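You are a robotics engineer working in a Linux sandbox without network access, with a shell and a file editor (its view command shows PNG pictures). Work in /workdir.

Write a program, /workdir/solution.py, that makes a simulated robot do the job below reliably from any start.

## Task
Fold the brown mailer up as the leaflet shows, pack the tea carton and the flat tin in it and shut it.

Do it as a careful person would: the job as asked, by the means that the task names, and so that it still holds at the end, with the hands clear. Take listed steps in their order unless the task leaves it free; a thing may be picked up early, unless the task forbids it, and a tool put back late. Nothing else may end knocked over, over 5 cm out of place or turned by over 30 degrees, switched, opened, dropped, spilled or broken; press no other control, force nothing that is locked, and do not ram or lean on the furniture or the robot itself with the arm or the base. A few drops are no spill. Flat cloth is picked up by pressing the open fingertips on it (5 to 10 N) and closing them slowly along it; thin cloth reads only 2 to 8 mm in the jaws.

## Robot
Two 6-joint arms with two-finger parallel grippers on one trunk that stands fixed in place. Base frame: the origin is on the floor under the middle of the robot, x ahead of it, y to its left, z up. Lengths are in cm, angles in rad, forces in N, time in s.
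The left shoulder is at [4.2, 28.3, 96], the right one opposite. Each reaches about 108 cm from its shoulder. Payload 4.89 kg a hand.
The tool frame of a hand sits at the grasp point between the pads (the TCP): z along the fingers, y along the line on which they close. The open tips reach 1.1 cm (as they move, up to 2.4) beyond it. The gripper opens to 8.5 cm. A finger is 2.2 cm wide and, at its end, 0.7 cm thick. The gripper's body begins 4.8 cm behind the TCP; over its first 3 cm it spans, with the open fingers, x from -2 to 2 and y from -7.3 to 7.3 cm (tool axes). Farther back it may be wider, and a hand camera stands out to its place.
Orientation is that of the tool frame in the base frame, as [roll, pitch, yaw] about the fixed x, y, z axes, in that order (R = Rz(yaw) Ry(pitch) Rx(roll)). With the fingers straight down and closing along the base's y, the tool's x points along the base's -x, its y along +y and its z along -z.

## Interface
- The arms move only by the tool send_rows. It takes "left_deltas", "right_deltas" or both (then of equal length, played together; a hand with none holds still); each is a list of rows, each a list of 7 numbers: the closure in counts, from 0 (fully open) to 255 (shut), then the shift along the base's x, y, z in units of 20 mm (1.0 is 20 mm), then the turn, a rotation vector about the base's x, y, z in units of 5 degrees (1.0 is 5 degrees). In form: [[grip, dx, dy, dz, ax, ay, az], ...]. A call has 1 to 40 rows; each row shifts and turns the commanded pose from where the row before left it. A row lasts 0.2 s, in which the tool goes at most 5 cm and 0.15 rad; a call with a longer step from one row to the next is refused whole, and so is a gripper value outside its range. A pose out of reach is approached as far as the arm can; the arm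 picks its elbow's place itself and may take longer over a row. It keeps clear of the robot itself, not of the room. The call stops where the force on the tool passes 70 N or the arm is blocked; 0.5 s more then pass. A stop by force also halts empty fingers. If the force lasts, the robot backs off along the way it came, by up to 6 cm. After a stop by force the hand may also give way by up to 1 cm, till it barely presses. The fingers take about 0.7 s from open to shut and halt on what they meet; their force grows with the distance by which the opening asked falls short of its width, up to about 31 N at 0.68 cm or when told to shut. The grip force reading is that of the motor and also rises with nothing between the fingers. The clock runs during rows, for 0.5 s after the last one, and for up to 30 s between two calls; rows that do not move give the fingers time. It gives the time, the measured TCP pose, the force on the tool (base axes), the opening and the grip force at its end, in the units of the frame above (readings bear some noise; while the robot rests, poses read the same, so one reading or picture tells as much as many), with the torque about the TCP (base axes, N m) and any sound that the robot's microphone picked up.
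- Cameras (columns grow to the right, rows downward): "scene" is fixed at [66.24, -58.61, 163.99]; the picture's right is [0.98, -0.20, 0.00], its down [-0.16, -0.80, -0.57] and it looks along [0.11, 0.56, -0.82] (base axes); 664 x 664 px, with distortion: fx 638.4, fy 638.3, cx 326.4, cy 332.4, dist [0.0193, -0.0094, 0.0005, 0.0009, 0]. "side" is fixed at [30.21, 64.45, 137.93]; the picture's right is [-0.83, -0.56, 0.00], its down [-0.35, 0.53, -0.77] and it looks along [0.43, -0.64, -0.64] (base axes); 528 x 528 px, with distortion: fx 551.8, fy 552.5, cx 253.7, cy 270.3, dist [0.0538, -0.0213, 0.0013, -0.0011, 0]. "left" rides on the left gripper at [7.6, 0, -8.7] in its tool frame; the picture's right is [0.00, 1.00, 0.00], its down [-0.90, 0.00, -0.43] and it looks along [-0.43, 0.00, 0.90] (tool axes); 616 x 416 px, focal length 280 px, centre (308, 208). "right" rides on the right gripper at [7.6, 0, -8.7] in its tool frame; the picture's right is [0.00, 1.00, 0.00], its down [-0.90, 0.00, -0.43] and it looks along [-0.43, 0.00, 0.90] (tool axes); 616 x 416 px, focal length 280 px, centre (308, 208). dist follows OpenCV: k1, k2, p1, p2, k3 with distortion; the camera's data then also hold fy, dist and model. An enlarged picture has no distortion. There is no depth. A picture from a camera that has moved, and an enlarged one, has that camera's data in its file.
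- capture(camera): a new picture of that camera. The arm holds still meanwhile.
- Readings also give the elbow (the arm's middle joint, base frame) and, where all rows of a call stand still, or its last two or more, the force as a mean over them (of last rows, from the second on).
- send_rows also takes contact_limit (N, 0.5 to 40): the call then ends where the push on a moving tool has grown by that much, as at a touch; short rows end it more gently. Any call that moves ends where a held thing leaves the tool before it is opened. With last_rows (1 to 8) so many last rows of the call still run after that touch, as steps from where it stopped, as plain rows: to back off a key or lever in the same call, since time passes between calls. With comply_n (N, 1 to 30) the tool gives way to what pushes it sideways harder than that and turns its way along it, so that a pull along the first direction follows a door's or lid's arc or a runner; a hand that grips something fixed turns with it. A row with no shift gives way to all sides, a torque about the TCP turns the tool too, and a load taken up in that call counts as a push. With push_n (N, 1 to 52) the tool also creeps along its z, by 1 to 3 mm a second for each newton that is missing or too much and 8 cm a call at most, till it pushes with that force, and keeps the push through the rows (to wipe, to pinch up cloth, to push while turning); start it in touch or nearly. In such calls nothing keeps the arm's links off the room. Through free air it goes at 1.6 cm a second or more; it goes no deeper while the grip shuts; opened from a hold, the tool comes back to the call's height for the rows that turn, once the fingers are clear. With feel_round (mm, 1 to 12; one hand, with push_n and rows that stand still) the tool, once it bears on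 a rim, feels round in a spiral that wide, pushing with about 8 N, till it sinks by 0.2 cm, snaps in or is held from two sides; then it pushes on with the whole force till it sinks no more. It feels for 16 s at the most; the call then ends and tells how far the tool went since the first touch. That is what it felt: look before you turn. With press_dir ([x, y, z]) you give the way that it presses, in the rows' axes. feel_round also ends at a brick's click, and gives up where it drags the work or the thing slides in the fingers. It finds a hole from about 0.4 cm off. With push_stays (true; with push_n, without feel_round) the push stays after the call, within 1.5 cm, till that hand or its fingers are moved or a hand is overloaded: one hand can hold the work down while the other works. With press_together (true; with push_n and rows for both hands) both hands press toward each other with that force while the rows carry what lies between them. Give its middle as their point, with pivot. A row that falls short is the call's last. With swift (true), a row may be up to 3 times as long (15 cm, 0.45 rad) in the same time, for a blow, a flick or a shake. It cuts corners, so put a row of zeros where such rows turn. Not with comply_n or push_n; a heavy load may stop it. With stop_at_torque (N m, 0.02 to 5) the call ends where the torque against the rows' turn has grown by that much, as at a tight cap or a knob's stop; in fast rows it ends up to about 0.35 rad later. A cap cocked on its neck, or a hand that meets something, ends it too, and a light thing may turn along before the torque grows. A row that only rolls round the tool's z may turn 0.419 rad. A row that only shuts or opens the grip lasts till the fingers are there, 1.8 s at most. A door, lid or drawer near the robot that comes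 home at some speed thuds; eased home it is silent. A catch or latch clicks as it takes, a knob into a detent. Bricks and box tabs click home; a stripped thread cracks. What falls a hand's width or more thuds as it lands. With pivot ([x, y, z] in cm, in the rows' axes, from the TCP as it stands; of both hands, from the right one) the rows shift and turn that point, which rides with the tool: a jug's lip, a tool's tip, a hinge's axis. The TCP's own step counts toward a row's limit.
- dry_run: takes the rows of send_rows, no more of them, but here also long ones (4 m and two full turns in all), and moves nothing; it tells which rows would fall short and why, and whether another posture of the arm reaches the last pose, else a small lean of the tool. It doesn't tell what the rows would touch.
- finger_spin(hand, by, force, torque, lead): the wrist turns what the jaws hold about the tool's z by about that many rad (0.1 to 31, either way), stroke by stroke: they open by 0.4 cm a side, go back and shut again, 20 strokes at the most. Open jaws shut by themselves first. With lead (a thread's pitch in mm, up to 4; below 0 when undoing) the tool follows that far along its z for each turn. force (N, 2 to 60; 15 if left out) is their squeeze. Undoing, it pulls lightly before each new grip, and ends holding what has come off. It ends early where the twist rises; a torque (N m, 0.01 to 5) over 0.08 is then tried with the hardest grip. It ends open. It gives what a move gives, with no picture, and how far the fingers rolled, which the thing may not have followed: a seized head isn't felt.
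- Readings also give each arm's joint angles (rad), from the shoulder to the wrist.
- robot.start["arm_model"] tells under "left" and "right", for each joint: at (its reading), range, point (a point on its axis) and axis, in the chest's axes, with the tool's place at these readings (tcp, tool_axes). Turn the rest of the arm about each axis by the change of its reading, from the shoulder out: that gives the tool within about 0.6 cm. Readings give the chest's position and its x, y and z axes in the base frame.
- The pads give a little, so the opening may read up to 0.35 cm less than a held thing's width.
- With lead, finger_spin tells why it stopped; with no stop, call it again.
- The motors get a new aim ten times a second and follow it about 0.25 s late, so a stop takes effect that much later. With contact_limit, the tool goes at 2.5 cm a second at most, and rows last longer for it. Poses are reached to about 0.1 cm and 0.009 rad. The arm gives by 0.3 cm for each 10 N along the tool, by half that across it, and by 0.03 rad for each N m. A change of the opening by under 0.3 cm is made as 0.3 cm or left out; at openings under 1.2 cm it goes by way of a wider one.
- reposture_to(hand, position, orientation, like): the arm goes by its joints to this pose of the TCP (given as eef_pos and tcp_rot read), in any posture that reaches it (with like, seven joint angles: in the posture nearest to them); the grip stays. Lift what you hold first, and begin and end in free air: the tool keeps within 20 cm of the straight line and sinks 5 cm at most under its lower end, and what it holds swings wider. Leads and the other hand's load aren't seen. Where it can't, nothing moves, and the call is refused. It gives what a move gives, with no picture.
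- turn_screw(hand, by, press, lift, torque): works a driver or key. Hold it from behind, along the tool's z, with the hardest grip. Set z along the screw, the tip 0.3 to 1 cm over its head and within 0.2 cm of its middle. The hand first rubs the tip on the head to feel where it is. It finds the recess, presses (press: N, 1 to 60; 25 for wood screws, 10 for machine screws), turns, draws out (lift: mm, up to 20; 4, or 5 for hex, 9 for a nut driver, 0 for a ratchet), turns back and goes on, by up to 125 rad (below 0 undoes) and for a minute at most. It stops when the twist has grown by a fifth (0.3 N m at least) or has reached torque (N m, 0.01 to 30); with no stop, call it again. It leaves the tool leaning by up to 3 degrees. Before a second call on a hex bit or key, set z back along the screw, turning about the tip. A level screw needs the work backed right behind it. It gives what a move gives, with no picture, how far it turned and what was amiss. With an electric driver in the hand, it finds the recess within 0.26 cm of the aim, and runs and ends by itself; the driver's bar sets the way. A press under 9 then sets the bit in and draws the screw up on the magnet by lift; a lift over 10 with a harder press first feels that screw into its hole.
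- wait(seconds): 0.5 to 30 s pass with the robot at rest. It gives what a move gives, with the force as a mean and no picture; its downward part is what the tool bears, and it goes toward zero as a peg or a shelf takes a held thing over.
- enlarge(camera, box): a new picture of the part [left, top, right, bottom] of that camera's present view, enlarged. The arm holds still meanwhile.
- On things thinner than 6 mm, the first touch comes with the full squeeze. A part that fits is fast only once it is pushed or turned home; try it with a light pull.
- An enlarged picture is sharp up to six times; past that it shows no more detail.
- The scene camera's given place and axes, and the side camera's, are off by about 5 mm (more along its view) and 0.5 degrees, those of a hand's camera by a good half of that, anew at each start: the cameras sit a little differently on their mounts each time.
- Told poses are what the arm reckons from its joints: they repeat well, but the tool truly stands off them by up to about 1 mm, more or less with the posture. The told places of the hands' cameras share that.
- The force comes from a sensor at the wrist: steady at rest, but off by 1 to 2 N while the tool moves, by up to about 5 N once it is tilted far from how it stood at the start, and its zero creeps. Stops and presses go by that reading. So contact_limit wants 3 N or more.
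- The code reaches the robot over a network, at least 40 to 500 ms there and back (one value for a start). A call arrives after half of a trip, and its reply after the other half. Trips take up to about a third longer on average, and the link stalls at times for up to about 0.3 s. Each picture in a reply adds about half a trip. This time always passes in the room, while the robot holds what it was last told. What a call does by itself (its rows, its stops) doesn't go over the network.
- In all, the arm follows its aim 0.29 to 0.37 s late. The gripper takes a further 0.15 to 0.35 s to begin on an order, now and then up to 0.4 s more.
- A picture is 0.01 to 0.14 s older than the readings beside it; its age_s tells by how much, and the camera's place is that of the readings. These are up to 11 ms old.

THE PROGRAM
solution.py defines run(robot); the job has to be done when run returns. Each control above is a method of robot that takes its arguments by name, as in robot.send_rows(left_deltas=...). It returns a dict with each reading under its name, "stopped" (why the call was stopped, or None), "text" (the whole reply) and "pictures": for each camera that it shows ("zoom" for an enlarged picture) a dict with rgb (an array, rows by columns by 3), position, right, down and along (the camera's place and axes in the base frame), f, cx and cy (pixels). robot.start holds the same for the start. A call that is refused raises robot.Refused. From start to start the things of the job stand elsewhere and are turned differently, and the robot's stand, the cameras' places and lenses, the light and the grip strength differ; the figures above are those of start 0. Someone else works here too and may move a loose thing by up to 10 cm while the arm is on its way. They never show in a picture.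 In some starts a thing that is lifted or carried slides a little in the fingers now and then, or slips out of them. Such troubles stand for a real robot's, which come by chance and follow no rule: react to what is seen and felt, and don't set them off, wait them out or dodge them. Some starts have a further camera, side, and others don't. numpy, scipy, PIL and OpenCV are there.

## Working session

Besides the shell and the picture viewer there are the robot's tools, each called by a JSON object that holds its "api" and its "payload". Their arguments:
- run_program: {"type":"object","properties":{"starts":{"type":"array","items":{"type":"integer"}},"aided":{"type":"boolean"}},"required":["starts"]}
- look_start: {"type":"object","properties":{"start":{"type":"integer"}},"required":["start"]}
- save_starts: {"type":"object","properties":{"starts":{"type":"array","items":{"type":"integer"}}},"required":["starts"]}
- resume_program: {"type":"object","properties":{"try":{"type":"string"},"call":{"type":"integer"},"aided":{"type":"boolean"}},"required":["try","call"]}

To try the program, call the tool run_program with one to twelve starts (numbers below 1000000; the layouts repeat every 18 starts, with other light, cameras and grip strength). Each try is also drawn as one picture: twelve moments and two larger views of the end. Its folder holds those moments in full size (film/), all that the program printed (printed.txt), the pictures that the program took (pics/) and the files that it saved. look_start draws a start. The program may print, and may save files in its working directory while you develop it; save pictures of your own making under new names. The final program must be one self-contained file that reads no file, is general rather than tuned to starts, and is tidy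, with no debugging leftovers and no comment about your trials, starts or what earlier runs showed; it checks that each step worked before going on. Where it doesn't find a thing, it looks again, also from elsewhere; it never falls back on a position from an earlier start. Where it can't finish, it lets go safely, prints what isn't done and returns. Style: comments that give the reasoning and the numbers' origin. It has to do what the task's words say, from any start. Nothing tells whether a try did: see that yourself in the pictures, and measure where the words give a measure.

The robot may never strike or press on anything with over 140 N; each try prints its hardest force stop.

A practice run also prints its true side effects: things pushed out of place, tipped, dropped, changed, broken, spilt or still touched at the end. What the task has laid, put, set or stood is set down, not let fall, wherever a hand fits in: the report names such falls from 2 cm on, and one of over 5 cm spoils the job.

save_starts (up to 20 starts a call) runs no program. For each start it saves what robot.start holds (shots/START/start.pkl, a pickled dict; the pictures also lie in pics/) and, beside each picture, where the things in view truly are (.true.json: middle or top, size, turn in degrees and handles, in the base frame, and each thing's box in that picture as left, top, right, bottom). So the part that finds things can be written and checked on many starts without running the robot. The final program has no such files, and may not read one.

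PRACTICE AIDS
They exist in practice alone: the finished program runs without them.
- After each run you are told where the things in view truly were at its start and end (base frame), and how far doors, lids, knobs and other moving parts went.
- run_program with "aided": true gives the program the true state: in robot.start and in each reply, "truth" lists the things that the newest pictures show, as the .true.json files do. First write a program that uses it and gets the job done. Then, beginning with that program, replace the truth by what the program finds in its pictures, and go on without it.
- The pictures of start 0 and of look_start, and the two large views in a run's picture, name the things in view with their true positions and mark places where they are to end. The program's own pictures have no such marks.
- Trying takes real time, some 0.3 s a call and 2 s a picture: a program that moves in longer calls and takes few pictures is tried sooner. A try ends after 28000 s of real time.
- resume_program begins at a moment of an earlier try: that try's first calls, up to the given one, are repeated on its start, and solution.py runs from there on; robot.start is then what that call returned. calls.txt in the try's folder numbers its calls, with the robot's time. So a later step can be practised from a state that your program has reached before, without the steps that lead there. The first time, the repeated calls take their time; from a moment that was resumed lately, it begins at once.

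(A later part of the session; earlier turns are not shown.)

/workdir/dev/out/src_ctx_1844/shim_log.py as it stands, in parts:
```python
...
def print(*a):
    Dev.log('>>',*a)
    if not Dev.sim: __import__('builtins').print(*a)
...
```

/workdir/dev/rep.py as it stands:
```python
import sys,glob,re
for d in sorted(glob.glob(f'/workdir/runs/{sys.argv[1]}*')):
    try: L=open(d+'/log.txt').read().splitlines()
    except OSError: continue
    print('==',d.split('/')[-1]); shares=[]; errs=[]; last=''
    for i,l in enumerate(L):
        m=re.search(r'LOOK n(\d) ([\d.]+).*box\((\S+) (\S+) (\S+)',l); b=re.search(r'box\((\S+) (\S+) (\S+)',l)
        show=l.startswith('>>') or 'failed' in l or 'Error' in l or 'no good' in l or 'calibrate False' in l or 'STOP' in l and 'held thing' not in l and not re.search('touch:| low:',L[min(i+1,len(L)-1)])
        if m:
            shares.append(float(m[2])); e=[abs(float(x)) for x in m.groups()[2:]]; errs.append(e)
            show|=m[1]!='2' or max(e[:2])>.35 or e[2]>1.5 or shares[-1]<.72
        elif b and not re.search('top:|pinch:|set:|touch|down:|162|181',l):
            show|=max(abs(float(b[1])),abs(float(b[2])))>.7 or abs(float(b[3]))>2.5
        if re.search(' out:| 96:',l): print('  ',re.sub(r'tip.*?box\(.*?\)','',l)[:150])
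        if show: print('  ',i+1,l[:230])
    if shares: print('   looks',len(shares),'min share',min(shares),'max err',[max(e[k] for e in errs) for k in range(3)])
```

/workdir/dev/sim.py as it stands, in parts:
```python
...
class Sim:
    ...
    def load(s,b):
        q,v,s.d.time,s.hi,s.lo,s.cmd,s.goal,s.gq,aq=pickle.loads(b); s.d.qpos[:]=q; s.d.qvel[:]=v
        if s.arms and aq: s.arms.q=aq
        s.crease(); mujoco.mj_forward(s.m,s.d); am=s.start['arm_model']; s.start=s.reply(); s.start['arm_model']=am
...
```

{"api": "run_program", "payload": {"starts": [81,88,73,75,76,78,80,82], "aided": true}}

```text
start 81: the program ran to its end; ended at 690 s after 304 calls; force stops 0; side effects: none; picture: runs/028_start81/film.png
truly, at the start (base frame, cm): brown mailer middle [34.8, -1.6, 74.1], turned -58.0 degrees; tea carton middle [34.4, 35.1, 75.0], turned -79.0 degrees; brown mailer inside top [35.1, -1.4, 74.3], turned -58.0 degrees; flat tin middle [37.5, -28.0, 74.9], turned 96.0 degrees; mailer leaflet middle [74.2, 9.0, 87.3], turned -87.0 degrees; green t-shirt middle [56.7, 60.3, 77.7], its own corners (two of the hem, then the upper outer ends) [[55.7, 51.9, 74.2], [53.9, 61.0, 74.2], [66.8, 61.9, 74.1], [49.2, 54.5, 74.1]], the middle of its top edge [63.6, 69.1, 74.7], 17% lying open; brown mailer tuck flap middle [56.4, 11.8, 74.1], turned to -0.0 degrees (shut 90.0, open 0.0); brown mailer left lid wing middle [44.0, 16.2, 74.1], turned to 0.0 degrees (shut 90.0, open 0.0); brown mailer lid middle [49.4, 7.5, 74.1], turned to -0.0 degrees (shut 90.0, open 0.0); brown mailer right inner wall middle [44.8, -17.9, 74.1], turned to 0.0 degrees (shut 90.0, open 0.0); brown mailer right wall top middle [43.0, -15.0, 74.1], turned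 to 0.0 degrees (shut 90.0, open 0.0)
truly, at the end (base frame, cm): brown mailer middle [44.1, 3.0, 74.1], turned -90.0 degrees; tea carton middle [44.2, 4.2, 75.3], turned 92.0 degrees; brown mailer inside top [44.5, 3.0, 74.3], turned -90.0 degrees; flat tin middle [44.7, 3.1, 77.2], turned 0.0 degrees; brown mailer left wall top middle [44.0, 11.7, 80.4], turned to 90.4 degrees (shut 90.0, open 0.0); brown mailer left outer wall middle [44.0, 12.1, 77.3], turned to 89.6 degrees (shut 90.0, open 0.0); brown mailer left back ear middle [47.1, 11.7, 77.1], turned to 89.5 degrees (shut 90.0, open 0.0); brown mailer left lid wing middle [44.1, 10.9, 77.9], turned to 90.2 degrees (shut 90.0, open 0.0); brown mailer left inner wall middle [44.0, 11.3, 77.3], turned to 88.9 degrees (shut 90.0, open 0.0); brown mailer left front ear middle [40.9, 11.7, 77.2], turned to 89.5 degrees (shut 90.0, open 0.0); brown mailer right wall top middle [44.1, -5.8, 80.5], turned to 89.8 degrees (shut 90.0, open 0.0); brown mailer right outer wall middle [44.1, -6.1, 77.3], turned to 89.6 degrees (shut 90.0, open 0.0); brown mailer right back ear middle [47.1, -5.8, 77.1], turned to 89.5 degrees (shut 90.0, open 0.0); brown mailer right inner wall middle [44.1, -5.4, 77.4], turned to 89.5 degrees (shut 90.0, open 0.0); brown mailer right lid wing middle [44.2, -4.9, 77.9], turned to 91.2 degrees (shut 90.0, open 0.0); brown mailer right front ear middle [41.0, -5.8, 77.2], turned to 89.5 degrees (shut 90.0, open 0.0)
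truly, parts that move: brown mailer tuck flap turns from 90 (shut) to 0 (open) degrees: -0 at the start, -0 to 109.5 on the way, 88.3 at the end; brown mailer left lid wing turns from 90 (shut) to 0 (open) degrees: 0 at the start, 0 to 156.9 on the way, 90.2 at the end; brown mailer lid turns from 90 (shut) to 0 (open) degrees: -0 at the start, -4.1 to 91.3 on the way, 91.3 at the end; brown mailer right inner wall turns from 90 (shut) to 0 (open) degrees: 0 at the start, 0 to 109.7 on the way, 89.5 at the end; brown mailer right wall top turns from 90 (shut) to 0 (open) degrees: 0 at the start, -0.5 to 99.3 on the way, 89.8 at the end; brown mailer right outer wall turns from 90 (shut) to 0 (open) degrees: -0 at the start, -0 to 90.4 on the way, 89.6 at the end; brown mailer right back ear turns from 90 (shut) to 0 (open) degrees: 0 at the start, -40.6 to 148.9 on the way, 89.5 at the end; brown mailer left back ear turns from 90 (shut) to 0 (open) degrees: 0 at the start, -40.6 to 148.8 on the way, 89.5 at the end
The mailer is folded, packed and shut.

start 88: the program ran to its end; ended at 674 s after 332 calls; force stops 0; side effects: none; picture: runs/028_start88/film.png
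truly, at the start (base frame, cm): brown mailer middle [35.0, -14.7, 74.1], turned -117.0 degrees; tea carton middle [36.0, 18.4, 75.0], turned -174.0 degrees; brown mailer inside top [35.4, -14.9, 74.3], turned -117.0 degrees; flat tin middle [36.7, -38.4, 74.9], turned -74.0 degrees; brown mailer right lid wing middle [45.8, -31.6, 74.1], turned to 0.0 degrees (shut 90.0, open 0.0); brown mailer right back ear middle [37.6, -28.5, 74.1], turned to 0.0 degrees (shut 90.0, open 0.0); brown mailer lid middle [50.4, -22.5, 74.1], turned to -0.0 degrees (shut 90.0, open 0.0); brown mailer left inner wall middle [43.6, 2.4, 74.1], turned to 0.0 degrees (shut 90.0, open 0.0); brown mailer tuck flap middle [57.7, -26.1, 74.1], turned to -0.0 degrees (shut 90.0, open 0.0); mailer leaflet middle [75.2, -10.9, 87.3], turned -91.0 degrees; brown mailer right inner wall middle [26.4, -31.8, 74.1], turned to 0.0 degrees (shut 90.0, open 0.0); brown mailer right wall top middle [27.9, -28.7, 74.1], turned to 0.0 degrees (shut 90.0, open 0.0); brown mailer left wall top middle [42.1, -0.6, 74.1], turned to 0.0 degrees (shut 90.0, open 0.0); brown mailer left back ear middle [47.7, -8.5, 74.1], turned to 0.0 degrees (shut 90.0, open 0.0); brown mailer right outer wall middle [29.5, -25.6, 74.1], turned to -0.0 degrees (shut 90.0, open 0.0); brown mailer back wall middle [42.8, -18.6, 74.1], turned to -0.0 degrees (shut 90.0, open 0.0)
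truly, at the end (base frame, cm): brown mailer middle [44.3, -9.0, 74.1], turned -89.0 degrees; tea carton middle [43.9, -8.0, 75.3], turned 92.0 degrees; brown mailer inside top [44.7, -9.0, 74.3], turned -89.0 degrees; flat tin middle [27.2, -37.2, 74.9], turned -76.0 degrees; brown mailer right lid wing middle [50.1, -19.2, 85.9], turned to 0.6 degrees (shut 90.0, open 0.0); brown mailer right wall top middle [44.4, -17.7, 80.5], turned to 89.3 degrees (shut 90.0, open 0.0); brown mailer tuck flap middle [50.3, -8.9, 94.0], turned to 0.8 degrees (shut 90.0, open 0.0); brown mailer right back ear middle [47.5, -17.7, 77.2], turned to 89.5 degrees (shut 90.0, open 0.0); brown mailer right outer wall middle [44.4, -18.1, 77.3], turned to 89.6 degrees (shut 90.0, open 0.0); brown mailer right inner wall middle [44.3, -17.4, 77.4], turned to 90.0 degrees (shut 90.0, open 0.0); brown mailer lid middle [50.1, -8.9, 85.8], turned to -1.4 degrees (shut 90.0, open 0.0); green t-shirt middle [56.7, 45.3, 77.7], its own corners (two of the hem, then the upper outer ends) [[55.7, 36.9, 74.2], [53.9, 46.0, 74.2], [66.8, 46.9, 74.1], [49.2, 39.5, 74.1]], the middle of its top edge [63.6, 54.1, 74.7], 17% lying open; brown mailer back wall middle [49.8, -8.9, 77.3], turned to 89.4 degrees (shut 90.0, open 0.0); brown mailer front wall middle [38.7, -9.0, 77.3], turned to 90.1 degrees (shut 90.0, open 0.0); brown mailer left lid wing middle [49.9, 1.4, 85.9], turned to 0.2 degrees (shut 90.0, open 0.0); brown mailer left wall top middle [44.2, -0.2, 80.5], turned to 88.5 degrees (shut 90.0, open 0.0)
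truly, parts that move: brown mailer right lid wing turns from 90 (shut) to 0 (open) degrees: 0 at the start, 0 to 0.6 on the way, 0.6 at the end; brown mailer right back ear turns from 90 (shut) to 0 (open) degrees: 0 at the start, -32.6 to 156.5 on the way, 89.5 at the end; brown mailer lid turns from 90 (shut) to 0 (open) degrees: -0 at the start, -2.1 to 1.5 on the way, -1.4 at the end; brown mailer left inner wall turns from 90 (shut) to 0 (open) degrees: 0 at the start, 0 to 108.2 on the way, 90.8 at the end; brown mailer tuck flap turns from 90 (shut) to 0 (open) degrees: -0 at the start, -0 to 0.8 on the way, 0.8 at the end; brown mailer right inner wall turns from 90 (shut) to 0 (open) degrees: 0 at the start, 0 to 109.2 on the way, 90 at the end; brown mailer right wall top turns from 90 (shut) to 0 (open) degrees: 0 at the start, -0.5 to 99.3 on the way, 89.3 at the end; brown mailer left wall top turns from 90 (shut) to 0 (open) degrees: 0 at the start, -0.5 to 98.9 on the way, 88.5 at the end
lay_tin: the flat tin is out of reach
lay_tin: the flat tin is out of reach
lay_tin: the flat tin is out of reach
lay_tin: the flat tin is out of reach
lay_tin: the flat tin is out of reach
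Giving up: the flat tin does not get into the mailer. Not done: pack the flat tin, shut the lid

start 73: the program ran to its end; ended at 681 s after 286 calls; force stops 0; side effects: none; picture: runs/028_start73/film.png
truly, at the start (base frame, cm): brown mailer middle [55.7, 5.3, 74.1], turned -104.0 degrees; tea carton middle [60.6, 34.9, 75.0], turned 41.0 degrees; brown mailer inside top [56.0, 5.2, 74.3], turned -104.0 degrees; flat tin middle [60.0, -30.8, 74.9], turned 139.0 degrees; brown mailer left inner wall middle [60.3, 23.9, 74.1], turned to 0.0 degrees (shut 90.0, open 0.0); brown mailer left wall top middle [59.5, 20.6, 74.1], turned to 0.0 degrees (shut 90.0, open 0.0); brown mailer left outer wall middle [58.6, 17.2, 74.1], turned to -0.0 degrees (shut 90.0, open 0.0); brown mailer left front ear middle [50.1, 18.3, 74.1], turned to -0.0 degrees (shut 90.0, open 0.0); brown mailer left back ear middle [66.7, 14.1, 74.1], turned to 0.0 degrees (shut 90.0, open 0.0); brown mailer right inner wall middle [51.0, -13.2, 74.1], turned to 0.0 degrees (shut 90.0, open 0.0); brown mailer front wall middle [47.2, 7.5, 74.1], turned to 0.0 degrees (shut 90.0, open 0.0); brown mailer left lid wing middle [74.9, 11.1, 74.1], turned to 0.0 degrees (shut 90.0, open 0.0); brown mailer right wall top middle [51.8, -9.9, 74.1], turned to 0.0 degrees (shut 90.0, open 0.0); brown mailer right back ear middle [61.2, -7.6, 74.1], turned to 0.0 degrees (shut 90.0, open 0.0); brown mailer right outer wall middle [52.7, -6.5, 74.1], turned to -0.0 degrees (shut 90.0, open 0.0); brown mailer back wall middle [64.1, 3.2, 74.1], turned to -0.0 degrees (shut 90.0, open 0.0)
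truly, at the end (base frame, cm): brown mailer middle [52.8, 0.9, 74.1], turned -91.0 degrees; tea carton middle [60.6, 34.9, 75.0], turned 41.0 degrees; brown mailer inside top [53.2, 0.9, 74.3], turned -91.0 degrees; flat tin middle [60.0, -30.8, 74.9], turned 139.0 degrees; brown mailer left lid wing middle [58.6, 11.0, 85.9], turned to 0.4 degrees (shut 90.0, open 0.0); brown mailer right lid wing middle [58.2, -9.5, 85.9], turned to 0.0 degrees (shut 90.0, open 0.0); brown mailer left wall top middle [53.0, 9.6, 80.5], turned to 88.9 degrees (shut 90.0, open 0.0); brown mailer right wall top middle [52.6, -7.9, 80.5], turned to 88.8 degrees (shut 90.0, open 0.0); brown mailer left outer wall middle [53.0, 10.0, 77.3], turned to 89.6 degrees (shut 90.0, open 0.0); brown mailer left back ear middle [56.1, 9.6, 77.2], turned to 89.5 degrees (shut 90.0, open 0.0); brown mailer left inner wall middle [53.0, 9.3, 77.4], turned to 90.5 degrees (shut 90.0, open 0.0); brown mailer left front ear middle [49.9, 9.7, 77.2], turned to 89.5 degrees (shut 90.0, open 0.0); brown mailer right outer wall middle [52.6, -8.2, 77.3], turned to 89.6 degrees (shut 90.0, open 0.0); brown mailer right back ear middle [55.7, -7.9, 77.2], turned to 89.5 degrees (shut 90.0, open 0.0); brown mailer tuck flap middle [58.3, 0.8, 94.0], turned to 0.8 degrees (shut 90.0, open 0.0); brown mailer right inner wall middle [52.6, -7.5, 77.4], turned to 90.5 degrees (shut 90.0, open 0.0)
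truly, parts that move: brown mailer left inner wall turns from 90 (shut) to 0 (open) degrees: 0 at the start, 0 to 108.5 on the way, 90.5 at the end; brown mailer left wall top turns from 90 (shut) to 0 (open) degrees: 0 at the start, -0.5 to 99.3 on the way, 88.9 at the end; brown mailer left outer wall turns from 90 (shut) to 0 (open) degrees: -0 at the start, -0.1 to 90.4 on the way, 89.6 at the end; brown mailer left front ear turns from 90 (shut) to 0 (open) degrees: -0 at the start, -37.3 to 147.4 on the way, 89.5 at the end; brown mailer left back ear turns from 90 (shut) to 0 (open) degrees: 0 at the start, -33.5 to 151.5 on the way, 89.5 at the end; brown mailer right inner wall turns from 90 (shut) to 0 (open) degrees: 0 at the start, 0 to 109 on the way, 90.5 at the end; brown mailer front wall turns from 90 (shut) to 0 (open) degrees: 0 at the start, -1.7 to 150.7 on the way, 90.1 at the end; brown mailer left lid wing turns from 90 (shut) to 0 (open) degrees: 0 at the start, 0 to 0.4 on the way, 0.4 at the end
lay_tea: the tea carton has been moved
lay_tea: the tea carton has been moved
lay_tea: the tea carton has been moved
lay_tea: the tea carton has been moved
lay_tea: the tea carton has been moved
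Giving up: the tea carton does not get into the mailer. Not done: pack the tea carton, pack the flat tin, shut the lid

start 75: the program ran to its end; ended at 712 s after 302 calls; force stops 0; side effects: none; picture: runs/028_start75/film.png
truly, at the start (base frame, cm): brown mailer middle [37.3, -9.6, 74.1], turned -93.0 degrees; tea carton middle [41.3, 24.7, 75.0], turned 154.0 degrees; brown mailer inside top [37.7, -9.6, 74.3], turned -93.0 degrees; flat tin middle [42.5, -42.5, 74.9], turned -111.0 degrees; brown mailer left lid wing middle [55.0, -0.1, 74.1], turned to 0.0 degrees (shut 90.0, open 0.0); brown mailer left back ear middle [46.4, 1.2, 74.1], turned to 0.0 degrees (shut 90.0, open 0.0); mailer leaflet middle [80.3, -2.2, 87.3], turned -79.0 degrees; brown mailer lid middle [54.5, -10.4, 74.1], turned to -0.0 degrees (shut 90.0, open 0.0); brown mailer tuck flap middle [62.7, -10.8, 74.1], turned to -0.0 degrees (shut 90.0, open 0.0); brown mailer left wall top middle [38.0, 6.1, 74.1], turned to 0.0 degrees (shut 90.0, open 0.0); brown mailer left inner wall middle [38.2, 9.6, 74.1], turned to 0.0 degrees (shut 90.0, open 0.0); brown mailer left outer wall middle [37.9, 2.7, 74.1], turned to -0.0 degrees (shut 90.0, open 0.0); brown mailer back wall middle [46.0, -10.0, 74.1], turned to -0.0 degrees (shut 90.0, open 0.0); brown mailer right lid wing middle [54.0, -20.7, 74.1], turned to 0.0 degrees (shut 90.0, open 0.0); brown mailer left front ear middle [29.2, 2.0, 74.1], turned to -0.0 degrees (shut 90.0, open 0.0); brown mailer right back ear middle [45.3, -21.2, 74.1], turned to 0.0 degrees (shut 90.0, open 0.0)
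truly, at the end (base frame, cm): brown mailer middle [46.7, -8.5, 74.1], turned -90.0 degrees; tea carton middle [47.3, -7.1, 75.3], turned 93.0 degrees; brown mailer inside top [47.1, -8.5, 74.3], turned -90.0 degrees; flat tin middle [47.2, -8.3, 77.2], turned -179.0 degrees; brown mailer right wall top middle [46.8, -17.2, 80.4], turned to 91.3 degrees (shut 90.0, open 0.0); brown mailer right outer wall middle [46.8, -17.6, 77.3], turned to 89.6 degrees (shut 90.0, open 0.0); brown mailer right back ear middle [49.8, -17.2, 77.1], turned to 89.5 degrees (shut 90.0, open 0.0); brown mailer right lid wing middle [46.9, -16.5, 77.9], turned to 89.1 degrees (shut 90.0, open 0.0); brown mailer right inner wall middle [46.8, -16.9, 77.3], turned to 88.1 degrees (shut 90.0, open 0.0); brown mailer right front ear middle [43.7, -17.3, 77.2], turned to 89.5 degrees (shut 90.0, open 0.0); brown mailer lid middle [46.8, -8.5, 80.2], turned to 91.3 degrees (shut 90.0, open 0.0); green t-shirt middle [61.7, 50.2, 77.7], its own corners (two of the hem, then the upper outer ends) [[60.7, 41.9, 74.2], [58.9, 50.9, 74.2], [71.8, 51.9, 74.1], [54.2, 44.5, 74.1]], the middle of its top edge [68.6, 59.0, 74.7], 17% lying open; brown mailer back wall middle [52.2, -8.4, 77.3], turned to 91.1 degrees (shut 90.0, open 0.0); brown mailer tuck flap middle [41.5, -8.5, 77.2], turned to 88.3 degrees (shut 90.0, open 0.0); brown mailer front wall middle [41.2, -8.5, 77.3], turned to 89.2 degrees (shut 90.0, open 0.0); brown mailer left wall top middle [46.7, 0.3, 80.5], turned to 88.8 degrees (shut 90.0, open 0.0)
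truly, parts that move: brown mailer left lid wing turns from 90 (shut) to 0 (open) degrees: 0 at the start, 0 to 154.6 on the way, 89.1 at the end; brown mailer left back ear turns from 90 (shut) to 0 (open) degrees: 0 at the start, -33 to 152.1 on the way, 89.5 at the end; brown mailer lid turns from 90 (shut) to 0 (open) degrees: -0 at the start, -6.1 to 91.3 on the way, 91.3 at the end; brown mailer tuck flap turns from 90 (shut) to 0 (open) degrees: -0 at the start, -0 to 113.4 on the way, 88.3 at the end; brown mailer left wall top turns from 90 (shut) to 0 (open) degrees: 0 at the start, -0.5 to 99.1 on the way, 88.8 at the end; brown mailer left inner wall turns from 90 (shut) to 0 (open) degrees: 0 at the start, 0 to 108.9 on the way, 90.6 at the end; brown mailer left outer wall turns from 90 (shut) to 0 (open) degrees: -0 at the start, -0 to 90.4 on the way, 89.6 at the end; brown mailer back wall turns from 90 (shut) to 0 (open) degrees: -0 at the start, -0 to 149.4 on the way, 91.1 at the end
The mailer is folded, packed and shut.

start 76: the program ran to its end; ended at 699 s after 303 calls; force stops 0; side effects: none; picture: runs/028_start76/film.png
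truly, at the start (base frame, cm): brown mailer middle [54.2, 1.5, 74.1], turned -108.0 degrees; tea carton middle [56.0, 32.1, 75.0], turned -52.0 degrees; brown mailer inside top [54.5, 1.4, 74.3], turned -108.0 degrees; flat tin middle [56.4, -32.9, 74.9], turned -126.0 degrees; brown mailer left inner wall middle [60.1, 19.7, 74.1], turned to 0.0 degrees (shut 90.0, open 0.0); brown mailer left wall top middle [59.1, 16.4, 74.1], turned to 0.0 degrees (shut 90.0, open 0.0); brown mailer left outer wall middle [58.0, 13.1, 74.1], turned to -0.0 degrees (shut 90.0, open 0.0); brown mailer left front ear middle [49.5, 14.8, 74.1], turned to -0.0 degrees (shut 90.0, open 0.0); brown mailer right inner wall middle [48.2, -16.7, 74.1], turned to 0.0 degrees (shut 90.0, open 0.0); green t-shirt middle [76.7, 55.2, 77.7], its own corners (two of the hem, then the upper outer ends) [[75.7, 46.9, 74.2], [73.9, 55.9, 74.2], [86.8, 56.9, 74.1], [69.2, 49.5, 74.1]], the middle of its top edge [83.6, 64.0, 74.7], 17% lying open; brown mailer right back ear middle [58.8, -11.8, 74.1], turned to 0.0 degrees (shut 90.0, open 0.0); brown mailer right lid wing middle [67.4, -13.6, 74.1], turned to 0.0 degrees (shut 90.0, open 0.0); brown mailer right wall top middle [49.3, -13.5, 74.1], turned to 0.0 degrees (shut 90.0, open 0.0); brown mailer left back ear middle [65.8, 9.5, 74.1], turned to 0.0 degrees (shut 90.0, open 0.0); brown mailer right outer wall middle [50.4, -10.2, 74.1], turned to -0.0 degrees (shut 90.0, open 0.0); brown mailer left lid wing middle [73.8, 5.9, 74.1], turned to 0.0 degrees (shut 90.0, open 0.0)
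truly, at the end (base frame, cm): brown mailer middle [52.6, -1.2, 74.1], turned -91.0 degrees; tea carton middle [52.9, 0.0, 75.3], turned -89.0 degrees; brown mailer inside top [53.0, -1.2, 74.3], turned -91.0 degrees; flat tin middle [53.2, -1.0, 77.2], turned 179.0 degrees; brown mailer right wall top middle [52.5, -9.9, 80.5], turned to 88.6 degrees (shut 90.0, open 0.0); brown mailer right outer wall middle [52.5, -10.3, 77.3], turned to 89.6 degrees (shut 90.0, open 0.0); brown mailer left wall top middle [52.8, 7.6, 80.4], turned to 92.0 degrees (shut 90.0, open 0.0); brown mailer right back ear middle [55.6, -10.0, 77.1], turned to 89.5 degrees (shut 90.0, open 0.0); brown mailer right lid wing middle [52.6, -9.1, 77.9], turned to 89.2 degrees (shut 90.0, open 0.0); brown mailer right inner wall middle [52.5, -9.5, 77.4], turned to 90.7 degrees (shut 90.0, open 0.0); brown mailer right front ear middle [49.4, -9.9, 77.2], turned to 89.5 degrees (shut 90.0, open 0.0); brown mailer left outer wall middle [52.8, 7.9, 77.3], turned to 89.6 degrees (shut 90.0, open 0.0); brown mailer left back ear middle [55.8, 7.6, 77.1], turned to 89.5 degrees (shut 90.0, open 0.0); brown mailer left lid wing middle [52.9, 6.8, 77.9], turned to 90.2 degrees (shut 90.0, open 0.0); brown mailer left inner wall middle [52.8, 7.2, 77.3], turned to 87.4 degrees (shut 90.0, open 0.0); brown mailer left front ear middle [49.6, 7.7, 77.2], turned to 89.5 degrees (shut 90.0, open 0.0)
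truly, parts that move: brown mailer left inner wall turns from 90 (shut) to 0 (open) degrees: 0 at the start, 0 to 108.8 on the way, 87.4 at the end; brown mailer left wall top turns from 90 (shut) to 0 (open) degrees: 0 at the start, -0.5 to 99.1 on the way, 92 at the end; brown mailer left outer wall turns from 90 (shut) to 0 (open) degrees: -0 at the start, -0.1 to 90.4 on the way, 89.6 at the end; brown mailer left front ear turns from 90 (shut) to 0 (open) degrees: -0 at the start, -32.4 to 146 on the way, 89.5 at the end; brown mailer right inner wall turns from 90 (shut) to 0 (open) degrees: 0 at the start, 0 to 110.2 on the way, 90.7 at the end; brown mailer right back ear turns from 90 (shut) to 0 (open) degrees: 0 at the start, -32.4 to 150.2 on the way, 89.5 at the end; brown mailer right lid wing turns from 90 (shut) to 0 (open) degrees: 0 at the start, 0 to 158.4 on the way, 89.2 at the end; brown mailer right wall top turns from 90 (shut) to 0 (open) degrees: 0 at the start, -0.5 to 99.4 on the way, 88.6 at the end
The mailer is folded, packed and shut.

start 78: the program ran to its end; ended at 795 s after 339 calls; force stops 0; side effects: none; picture: runs/028_start78/film.png
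truly, at the start (base frame, cm): brown mailer middle [55.0, -3.1, 74.1], turned -74.0 degrees; tea carton middle [54.1, 31.9, 75.0], turned -71.0 degrees; brown mailer inside top [55.4, -3.0, 74.3], turned -74.0 degrees; flat tin middle [55.7, -34.0, 74.9], turned 17.0 degrees; brown mailer left inner wall middle [49.7, 15.3, 74.1], turned to 0.0 degrees (shut 90.0, open 0.0); brown mailer left back ear middle [60.1, 10.0, 74.1], turned to 0.0 degrees (shut 90.0, open 0.0); brown mailer left wall top middle [50.6, 12.0, 74.1], turned to 0.0 degrees (shut 90.0, open 0.0); brown mailer left lid wing middle [68.7, 11.5, 74.1], turned to 0.0 degrees (shut 90.0, open 0.0); brown mailer left outer wall middle [51.6, 8.6, 74.1], turned to -0.0 degrees (shut 90.0, open 0.0); brown mailer right front ear middle [49.9, -16.3, 74.1], turned to -0.0 degrees (shut 90.0, open 0.0); brown mailer right inner wall middle [60.3, -21.6, 74.1], turned to 0.0 degrees (shut 90.0, open 0.0); brown mailer right wall top middle [59.4, -18.3, 74.1], turned to 0.0 degrees (shut 90.0, open 0.0); brown mailer right outer wall middle [58.4, -14.9, 74.1], turned to -0.0 degrees (shut 90.0, open 0.0); brown mailer left front ear middle [43.6, 5.2, 74.1], turned to -0.0 degrees (shut 90.0, open 0.0); brown mailer back wall middle [63.4, -0.7, 74.1], turned to -0.0 degrees (shut 90.0, open 0.0); brown mailer lid middle [71.6, 1.6, 74.1], turned to -0.0 degrees (shut 90.0, open 0.0)
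truly, at the end (base frame, cm): brown mailer middle [53.3, -3.5, 74.1], turned -90.0 degrees; tea carton middle [53.5, -2.6, 75.3], turned -88.0 degrees; brown mailer inside top [53.7, -3.5, 74.3], turned -90.0 degrees; flat tin middle [54.0, -3.4, 77.2], turned 0.0 degrees; brown mailer right wall top middle [53.3, -12.3, 80.5], turned to 84.7 degrees (shut 90.0, open 0.0); brown mailer right outer wall middle [53.3, -12.6, 77.3], turned to 89.6 degrees (shut 90.0, open 0.0); brown mailer right back ear middle [56.4, -12.3, 77.1], turned to 89.5 degrees (shut 90.0, open 0.0); brown mailer right lid wing middle [53.5, -11.5, 77.9], turned to 89.1 degrees (shut 90.0, open 0.0); brown mailer right inner wall middle [53.3, -11.9, 77.4], turned to 94.7 degrees (shut 90.0, open 0.0); brown mailer right front ear middle [50.2, -12.3, 77.2], turned to 89.5 degrees (shut 90.0, open 0.0); brown mailer left wall top middle [53.3, 5.3, 80.5], turned to 89.5 degrees (shut 90.0, open 0.0); brown mailer left outer wall middle [53.3, 5.6, 77.3], turned to 89.6 degrees (shut 90.0, open 0.0); brown mailer lid middle [53.4, -3.5, 80.2], turned to 91.5 degrees (shut 90.0, open 0.0); brown mailer left back ear middle [56.3, 5.3, 77.1], turned to 89.5 degrees (shut 90.0, open 0.0); brown mailer left inner wall middle [53.3, 4.9, 77.4], turned to 89.8 degrees (shut 90.0, open 0.0); brown mailer left lid wing middle [53.4, 4.4, 77.9], turned to 92.3 degrees (shut 90.0, open 0.0)
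truly, parts that move: brown mailer left inner wall turns from 90 (shut) to 0 (open) degrees: 0 at the start, 0 to 107.8 on the way, 89.8 at the end; brown mailer left back ear turns from 90 (shut) to 0 (open) degrees: 0 at the start, -31.5 to 153.3 on the way, 89.5 at the end; brown mailer left wall top turns from 90 (shut) to 0 (open) degrees: 0 at the start, -0.5 to 98.9 on the way, 89.5 at the end; brown mailer left lid wing turns from 90 (shut) to 0 (open) degrees: 0 at the start, 0 to 162.2 on the way, 92.3 at the end; brown mailer left outer wall turns from 90 (shut) to 0 (open) degrees: -0 at the start, -0.1 to 90.2 on the way, 89.6 at the end; brown mailer right front ear turns from 90 (shut) to 0 (open) degrees: -0 at the start, -33.2 to 142.1 on the way, 89.5 at the end; brown mailer right inner wall turns from 90 (shut) to 0 (open) degrees: 0 at the start, 0 to 110.1 on the way, 94.7 at the end; brown mailer right wall top turns from 90 (shut) to 0 (open) degrees: 0 at the start, -0.4 to 96.1 on the way, 84.7 at the end
roll_side: the right outer wall is at 44 degrees
fold_wing: the left wing is at 83 degrees
The mailer is folded, packed and shut.

start 80: the program ran to its end; ended at 686 s after 303 calls; force stops 0; side effects: none; picture: runs/028_start80/film.png
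truly, at the start (base frame, cm): brown mailer middle [59.3, -0.6, 74.1], turned -69.0 degrees; tea carton middle [58.1, 31.5, 75.0], turned -64.0 degrees; brown mailer inside top [59.7, -0.5, 74.3], turned -69.0 degrees; flat tin middle [62.0, -36.5, 74.9], turned 155.0 degrees; brown mailer right front ear middle [55.4, -14.2, 74.1], turned to -0.0 degrees (shut 90.0, open 0.0); brown mailer right inner wall middle [66.3, -18.4, 74.1], turned to 0.0 degrees (shut 90.0, open 0.0); brown mailer right wall top middle [65.0, -15.3, 74.1], turned to 0.0 degrees (shut 90.0, open 0.0); brown mailer right outer wall middle [63.8, -12.0, 74.1], turned to -0.0 degrees (shut 90.0, open 0.0); brown mailer left inner wall middle [52.3, 17.2, 74.1], turned to 0.0 degrees (shut 90.0, open 0.0); brown mailer left back ear middle [63.2, 12.9, 74.1], turned to 0.0 degrees (shut 90.0, open 0.0); brown mailer left wall top middle [53.5, 14.0, 74.1], turned to 0.0 degrees (shut 90.0, open 0.0); brown mailer left lid wing middle [71.6, 15.3, 74.1], turned to 0.0 degrees (shut 90.0, open 0.0); brown mailer left outer wall middle [54.8, 10.8, 74.1], turned to -0.0 degrees (shut 90.0, open 0.0); brown mailer front wall middle [51.2, -3.8, 74.1], turned to 0.0 degrees (shut 90.0, open 0.0); brown mailer right back ear middle [71.3, -7.9, 74.1], turned to 0.0 degrees (shut 90.0, open 0.0); brown mailer left front ear middle [47.2, 6.7, 74.1], turned to -0.0 degrees (shut 90.0, open 0.0)
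truly, at the end (base frame, cm): brown mailer middle [54.8, -2.1, 74.1], turned -90.0 degrees; tea carton middle [55.0, -1.2, 75.3], turned -89.0 degrees; brown mailer inside top [55.2, -2.1, 74.3], turned -90.0 degrees; flat tin middle [55.5, -2.1, 77.2], turned -180.0 degrees; brown mailer right wall top middle [54.8, -10.9, 80.5], turned to 89.9 degrees (shut 90.0, open 0.0); brown mailer right outer wall middle [54.8, -11.2, 77.3], turned to 89.6 degrees (shut 90.0, open 0.0); brown mailer right back ear middle [57.9, -10.9, 77.1], turned to 89.5 degrees (shut 90.0, open 0.0); brown mailer right lid wing middle [54.9, -10.0, 77.9], turned to 90.6 degrees (shut 90.0, open 0.0); brown mailer right inner wall middle [54.8, -10.5, 77.4], turned to 89.4 degrees (shut 90.0, open 0.0); brown mailer right front ear middle [51.7, -10.9, 77.2], turned to 89.5 degrees (shut 90.0, open 0.0); brown mailer left wall top middle [54.8, 6.7, 80.5], turned to 89.2 degrees (shut 90.0, open 0.0); brown mailer left outer wall middle [54.8, 7.0, 77.3], turned to 89.6 degrees (shut 90.0, open 0.0); brown mailer left back ear middle [57.9, 6.6, 77.1], turned to 89.5 degrees (shut 90.0, open 0.0); brown mailer left inner wall middle [54.8, 6.3, 77.4], turned to 90.2 degrees (shut 90.0, open 0.0); brown mailer left lid wing middle [54.9, 5.8, 77.9], turned to 90.3 degrees (shut 90.0, open 0.0); brown mailer left front ear middle [51.7, 6.6, 77.2], turned to 89.5 degrees (shut 90.0, open 0.0)
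truly, parts that move: brown mailer right front ear turns from 90 (shut) to 0 (open) degrees: -0 at the start, -34.8 to 147 on the way, 89.5 at the end; brown mailer right inner wall turns from 90 (shut) to 0 (open) degrees: 0 at the start, 0 to 108.5 on the way, 89.4 at the end; brown mailer right wall top turns from 90 (shut) to 0 (open) degrees: 0 at the start, -0.4 to 98.8 on the way, 89.9 at the end; brown mailer right outer wall turns from 90 (shut) to 0 (open) degrees: -0 at the start, -0 to 90.4 on the way, 89.6 at the end; brown mailer left inner wall turns from 90 (shut) to 0 (open) degrees: 0 at the start, 0 to 109 on the way, 90.2 at the end; brown mailer left back ear turns from 90 (shut) to 0 (open) degrees: 0 at the start, -33.9 to 149.3 on the way, 89.5 at the end; brown mailer left wall top turns from 90 (shut) to 0 (open) degrees: 0 at the start, -0.5 to 99.2 on the way, 89.2 at the end; brown mailer left lid wing turns from 90 (shut) to 0 (open) degrees: 0 at the start, 0 to 156.9 on the way, 90.3 at the end
The mailer is folded, packed and shut.

start 82: the program ran to its end; ended at 854 s after 330 calls; force stops 0; side effects: none; picture: runs/028_start82/film.png
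truly, at the start (base frame, cm): brown mailer middle [44.9, -6.5, 74.1], turned -63.0 degrees; tea carton middle [42.6, 29.5, 75.0], turned -48.0 degrees; brown mailer inside top [45.3, -6.4, 74.3], turned -63.0 degrees; flat tin middle [47.2, -34.6, 74.9], turned -121.0 degrees; brown mailer right inner wall middle [53.6, -23.7, 74.1], turned to 0.0 degrees (shut 90.0, open 0.0); brown mailer right wall top middle [52.0, -20.6, 74.1], turned to 0.0 degrees (shut 90.0, open 0.0); brown mailer right outer wall middle [50.5, -17.5, 74.1], turned to -0.0 degrees (shut 90.0, open 0.0); brown mailer right back ear middle [57.6, -12.7, 74.1], turned to 0.0 degrees (shut 90.0, open 0.0); brown mailer right front ear middle [42.3, -20.4, 74.1], turned to -0.0 degrees (shut 90.0, open 0.0); brown mailer left lid wing middle [55.7, 10.4, 74.1], turned to 0.0 degrees (shut 90.0, open 0.0); brown mailer tuck flap middle [67.6, 4.9, 74.1], turned to -0.0 degrees (shut 90.0, open 0.0); brown mailer right lid wing middle [65.0, -7.9, 74.1], turned to 0.0 degrees (shut 90.0, open 0.0); brown mailer lid middle [60.3, 1.2, 74.1], turned to -0.0 degrees (shut 90.0, open 0.0); brown mailer back wall middle [52.7, -2.6, 74.1], turned to -0.0 degrees (shut 90.0, open 0.0); brown mailer left back ear middle [47.5, 7.3, 74.1], turned to 0.0 degrees (shut 90.0, open 0.0); brown mailer front wall middle [37.2, -10.5, 74.1], turned to 0.0 degrees (shut 90.0, open 0.0)
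truly, at the end (base frame, cm): brown mailer middle [54.5, -1.3, 74.1], turned -88.0 degrees; tea carton middle [54.7, -0.5, 75.3], turned -87.0 degrees; brown mailer inside top [54.9, -1.3, 74.3], turned -88.0 degrees; flat tin middle [54.9, -1.2, 77.2], turned -178.0 degrees; brown mailer right wall top middle [54.8, -10.1, 80.4], turned to 91.8 degrees (shut 90.0, open 0.0); brown mailer right outer wall middle [54.8, -10.4, 77.3], turned to 89.6 degrees (shut 90.0, open 0.0); brown mailer right back ear middle [57.8, -10.0, 77.1], turned to 89.5 degrees (shut 90.0, open 0.0); brown mailer left wall top middle [54.3, 7.5, 80.5], turned to 87.3 degrees (shut 90.0, open 0.0); brown mailer right lid wing middle [54.9, -9.2, 77.9], turned to 90.8 degrees (shut 90.0, open 0.0); brown mailer right inner wall middle [54.8, -9.7, 77.3], turned to 87.6 degrees (shut 90.0, open 0.0); brown mailer right front ear middle [51.7, -10.2, 77.2], turned to 89.5 degrees (shut 90.0, open 0.0); brown mailer left outer wall middle [54.3, 7.8, 77.3], turned to 89.6 degrees (shut 90.0, open 0.0); brown mailer left back ear middle [57.3, 7.5, 77.1], turned to 89.5 degrees (shut 90.0, open 0.0); brown mailer left lid wing middle [54.4, 6.6, 77.9], turned to 89.8 degrees (shut 90.0, open 0.0); brown mailer left inner wall middle [54.3, 7.1, 77.4], turned to 92.1 degrees (shut 90.0, open 0.0); brown mailer left front ear middle [51.2, 7.4, 77.2], turned to 89.5 degrees (shut 90.0, open 0.0)
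truly, parts that move: brown mailer right inner wall turns from 90 (shut) to 0 (open) degrees: 0 at the start, 0 to 104.9 on the way, 87.6 at the end; brown mailer right wall top turns from 90 (shut) to 0 (open) degrees: 0 at the start, -0.5 to 99.5 on the way, 91.8 at the end; brown mailer right outer wall turns from 90 (shut) to 0 (open) degrees: -0 at the start, -0 to 90.4 on the way, 89.6 at the end; brown mailer right back ear turns from 90 (shut) to 0 (open) degrees: 0 at the start, -34.4 to 149.4 on the way, 89.5 at the end; brown mailer right front ear turns from 90 (shut) to 0 (open) degrees: -0 at the start, -35.6 to 149.2 on the way, 89.5 at the end; brown mailer left lid wing turns from 90 (shut) to 0 (open) degrees: 0 at the start, 0 to 154.6 on the way, 89.8 at the end; brown mailer tuck flap turns from 90 (shut) to 0 (open) degrees: -0 at the start, -0 to 109.4 on the way, 88.2 at the end; brown mailer right lid wing turns from 90 (shut) to 0 (open) degrees: 0 at the start, 0 to 159.4 on the way, 90.8 at the end
roll_side: the left outer wall is at 52 degrees
The mailer is folded, packed and shut.
```

```bash
cd /workdir; python dev/rep.py 028
```

```text
== 028_start73
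   56    no good
   57 >> lay_tea: the tea carton has been moved
   60    no good
   61 >> lay_tea: the tea carton has been moved
   64    no good
   65 >> lay_tea: the tea carton has been moved
   68    no good
   69 >> lay_tea: the tea carton has been moved
   72    no good
   73 >> lay_tea: the tea carton has been moved
   75 >> Giving up: the tea carton does not get into the mailer. Not done: pack the tea carton, pack the flat tin, shut the lid
   looks 15 min share 0.77 max err [0.2, 0.2, 0.8]
== 028_start75
   539 l out:  RIW=88 ff0 tea(0.4 1.1 1.4 1.0 0.0) fla(-3.6 -34.3 1.0 -21.0 0.0)
   582 r out:  RIW=88 ff0 tea(0.4 -1.6 1.4 1.0 0.0) fla(0.3 -0.4 3.3 0.0 0.0)
   700 l 96:  F=88
   88 >> The mailer is folded, packed and shut.
   looks 16 min share 0.82 max err [0.2, 0.3, 0.8]
== 028_start76
   44 391 l LOOK n2 0.89 2s: at(52.3 -1.5 74.0 -0.6) bw=89 fw=87 lfe=84 lbe=87 rfe=85 rbe=86 box(-0.1 0.4 0.6 0.0) BW=88 FW=88 LWT=92 RFE=86 RBE=86
   529 l out:  LWT=92 LIW=87 ff0 tea(0.1 1.1 1.3 2.0 0.0) fla(-3.7 -34.0 0.9 -35.0 0.0)
   573 r out:  LWT=92 ff0 tea(-0.0 -1.5 1.3 2.0 0.0) fla(0.4 -0.4 3.2 -1.0 0.0)
   81 636 l LOOK n2 0.90 1s: at(52.6 -1.5 74.0 -1.2) bw=91 fw=90 l=-2 lfe=84 lbe=87 lw=90 rfe=85 rbe=86 rw=88 box(-0.1 0.4 0.2 0.0) LWT=92 LIW=87 RW=102
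   84 656 l LOOK n2 0.90 0s: at(52.6 -1.5 74.0 -1.1) bw=90 fw=90 l=-2 f=38 lfe=84 lbe=87 lw=90 rfe=85 rbe=86 rw=88 box(-0.1 0.4 0.1 0.0) LWT=92 LIW=87
   687 l 96:  F=88 LWT=92 LIW=87
   89 >> The mailer is folded, packed and shut.
   looks 16 min share 0.74 max err [0.2, 0.4, 0.6]
== 028_start78
   39 372 r shut: tip(-0.3 8.5 2.6) w3.53 F(-0.4 -4.4 9.1) H2 box(-0.1 1.0 0.3 0.0) BW=86 FW=85 LFE=82 LBE=87 RWT=93 RIW=69
   41 386 r free: tip(-0.0 8.6 9.5) w0.00 F(-0.2 -0.8 0.0) H2 box(-0.3 2.4 -0.0 0.0) BW=86 FW=86 LFE=82 LBE=79 RFE=82 RBE=88 RWT=57 RIW=39
   42 390 r seat: tip(-0.0 8.6 5.6) w0.00 F(0.3 -0.6 0.2) H3 box(-0.3 2.4 -0.3 0.0) BW=86 FW=86 LFE=82 LBE=79 RFE=82 RBE=88 ROW=44 RWT=57 RIW=39
   44 >> roll_side: the right outer wall is at 44 degrees
   596 l out:  RWT=85 RIW=95 ff0 tea(0.2 1.0 1.2 2.0 0.0) fla(3.0 -30.5 0.8 17.0 0.0)
   639 r out:  RWT=85 RIW=95 ff0 tea(-0.1 -1.1 1.2 3.0 0.0) fla(0.3 -0.3 3.1 1.0 0.0)
   89 >> fold_wing: the left wing is at 83 degrees
   783 l 96:  F=88 LW=92 RWT=85
   100 >> The mailer is folded, packed and shut.
   looks 18 min share 0.73 max err [0.3, 0.3, 0.8]
== 028_start80
   518 l out:   ff0 tea(0.1 1.0 1.3 2.0 0.0) fla(7.3 -34.3 0.9 -25.0 0.0)
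   560 r out:   ff0 tea(-0.1 -1.2 1.3 2.0 0.0) fla(0.3 -0.1 3.2 0.0 0.0)
   674 l 96:  F=88
   89 >> The mailer is folded, packed and shut.
   looks 16 min share 0.77 max err [0.2, 0.2, 0.7]
== 028_start81
   525 l out:   ff0 tea(0.0 1.4 1.3 2.0 0.0) fla(-6.1 -30.9 0.9 6.0 0.0)
   566 r out:   ff0 tea(-0.1 -1.4 1.3 2.0 0.0) fla(0.3 -0.2 3.2 0.0 0.0)
   679 l 96:  F=88
   89 >> The mailer is folded, packed and shut.
   looks 16 min share 0.81 max err [0.2, 0.2, 0.8]
== 028_start82
   54 >> roll_side: the left outer wall is at 52 degrees
   659 l out:  LWT=87 LIW=92 RWT=92 RIW=88 ff0 tea(-0.1 1.0 1.4 2.0 0.0) fla(-7.0 -33.2 1.0 -31.0 0.0)
   708 r out:  LWT=87 RWT=92 RIW=88 ff0 tea(-0.0 -1.0 1.4 2.0 0.0) fla(0.2 -0.2 3.3 0.0 0.0)
   840 l 96:  F=88 LWT=87 LIW=92 RWT=92
   94 >> The mailer is folded, packed and shut.
   looks 17 min share 0.73 max err [0.2, 0.3, 0.8]
== 028_start88
   4    no good
   557 l out:   ff0 tea(-0.1 0.7 1.4 2.0 0.0) fla(-17.0 -28.4 1.0 14.0 0.0)
   67 >> lay_tin: the flat tin is out of reach
   70 >> lay_tin: the flat tin is out of reach
   73 >> lay_tin: the flat tin is out of reach
   76 >> lay_tin: the flat tin is out of reach
   79 >> lay_tin: the flat tin is out of reach
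   81 >> Giving up: the flat tin does not get into the mailer. Not done: pack the flat tin, shut the lid
   looks 16 min share 0.86 max err [0.1, 0.3, 0.5]
```

```bash
cd /workdir; sed -n 1,7p runs/028_start88/log.txt | cut -c1-200; sed -n 54,68p runs/028_start88/log.txt | cut -c1-220; echo; sed -n 54,57p runs/028_start73/log.txt | cut -c1-200; python - <<'E'
import pickle,glob
for f in sorted(glob.glob('runs/028_start73/look*.pkl'))[26:36]:
    d=pickle.load(open(f,'rb')); print(f[-10:],d['where'],round(d['clock']))
E
cat dev/sheet.py
```

```text
   STOP stopped in row 16 (left hand): the force on the tool changed by as much as was asked; the 
14 l touch: tip(0.0 4.0 0.3) w0.00 F(-0.7 0.7 1.3) H0 box(-0.1 0.3 -0.3 0.0) 
   calibrate True {'x': np.float64(34.95), 'y': np.float64(-14.69), 'z': np.float64(73.94), 'yaw': np.float64(-26.8)} {'left': [0.05, -0.03, 0.17, -0.05, -0.16, -0.05], 'right': [-0.03, 0.1, 0.05, 0.1
   no good
   good flat tin [ 36.6 -38.2  73.9 106.1] err [-0.1  0.2  0.1]
   good tea carton [35.9 18.4 73.9  5.3] err [-0.1  0.  -0.7]
   good flat tin [ 36.6 -38.3  73.9 106.2] err [-0.1  0.1  0.2]
   HEARD click, click
501 r seat: tip(0.4 8.5 6.6) w0.00 F(-5.2 -0.2 21.0) H1 box(0.0 -0.1 -0.1 0.0) 
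510 r LOOK n2 0.89 2s: at(43.9 -8.7 73.9 0.6) bw=89 fw=89 lfe=85 lbe=82 rfe=84 rbe=89 box(-0.1 0.2 0.4 0.0) 
   good tea carton [35.9 18.4 73.9  5.2] err [-0.1  0.  -0.8]
   good tea carton [36.  18.4 73.9  5.6] err [ 0.  -0.  -0.4]
533 l down [ 0.1 -0.  -0.2  0.1]: tip(-11.1 26.9 1.4) w7.80 F(1.7 -0.1 -0.4) H1 box(0.3 -0.3 0.4 0.0)  ff0 tea(-7.6 27.2 1.1 6.0 0.0)in(-3.3 -0.1 2.7) fla(-17.0 -28.4 1.0 14.0 0.0)
538 l grip: tip(-10.9 26.9 0.8) w5.36 F(0.5 0.1 1.8) H0 box(0.3 -0.3 0.4 0.0)  ff8 tea(-7.6 27.2 1.1 6.0 0.0)in(-3.3 -0.1 2.7) fla(-17.0 -28.4 1.0 14.0 0.0)
544 l high: tip(-3.2 23.1 4.4) w5.36 F(1.0 1.0 -0.9) H0 box(0.3 -0.3 0.4 0.0)  ff8 tea(-3.2 19.7 3.7 1.0 17.0)in(-3.4 0.0 2.8) fla(-17.0 -28.4 1.0 14.0 0.0)
547 l over: tip(-1.7 3.6 11.6) w5.36 F(1.2 -0.0 -0.5) H0 box(0.3 -0.3 0.4 0.0)  ff7 tea(-1.7 0.3 10.9 2.0 17.0)in(-3.3 -0.0 2.8) fla(-17.0 -28.4 1.0 14.0 0.0)
552 l low: tip(-0.1 3.7 3.6) w5.36 F(1.3 -0.0 0.1) H0 box(0.3 -0.3 0.4 0.0) L=-2 ff8 tea(0.0 0.3 3.0 2.0 17.0)in(-3.4 0.1 2.7) fla(-17.0 -28.4 1.0 14.0 0.0)
557 l out: tip(-2.1 3.6 11.2) w5.68 F(1.2 -0.0 -0.9) H0 box(0.3 -0.2 0.4 0.0)  ff0 tea(-0.1 0.7 1.4 2.0 0.0) fla(-17.0 -28.4 1.0 14.0 0.0)
562 l LOOK n2 0.88 0s: at(44.3 -9.1 73.9 1.3) bw=89 fw=89 lfe=85 lbe=82 rfe=84 rbe=89 box(-0.1 0.2 -0.3 0.0) 
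   good flat tin [ 27.  -37.1  73.9 104.4] err [-0.2  0.1  0.4]
>> lay_tin: the flat tin is out of reach
584 r LOOK n2 0.89 0s: at(44.3 -8.8 73.9 0.6) bw=89 fw=89 lfe=85 lbe=82 rfe=84 rbe=89 box(-0.0 0.2 0.4 0.0) 

513 r LOOK n2 0.92 2s: at(52.9 1.0 74.0 -0.9) bw=89 fw=88 lfe=85 lbe=87 rfe=83 rbe=85 box(-0.2 0.1 -0.1 0.0) 
   good tea carton [60.7 34.8 74.  41.2] err [ 0.1 -0.1  0.2]
   no good
>> lay_tea: the tea carton has been moved
look26.pkl ['lock_sides', 'achieve', 'look', 'look', 'pictures_from'] 511
look27.pkl ['lock_sides', 'achieve', 'look', 'look', 'pictures_from'] 513
look28.pkl ['pack', 'locate', 'pictures_from'] 519
look29.pkl ['pack', 'lay_tea', 'fetch'] 530
look30.pkl ['pack', 'look', 'look', 'pictures_from'] 543
look31.pkl ['pack', 'look', 'look', 'pictures_from'] 545
look32.pkl ['pack', 'locate', 'pictures_from'] 550
look33.pkl ['pack', 'lay_tea', 'fetch'] 561
look34.pkl ['pack', 'look', 'look', 'pictures_from'] 573
look35.pkl ['pack', 'look', 'look', 'pictures_from'] 576
import sys,pickle,cv2,numpy as np
ims=[]
for a in sys.argv[1:]:
    r,ns=a.split(':')
    for n in ns.split(','):
        d=pickle.load(open(f'/workdir/runs/{r}/look{int(n):02d}.pkl','rb')); im=np.ascontiguousarray(d['picture']['rgb'][...,::-1]); cv2.putText(im,f"{r} {n} {d['hand']} {d['where'][-3:]}",(3,14),0,.45,(0,0,255),1); ims.append(im)
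ims+=[ims[0]*0]*(len(ims)%2)
cv2.imwrite('/workdir/dev/out/s.png',np.vstack([np.hstack(ims[i:i+2]) for i in range(0,len(ims),2)]))
```

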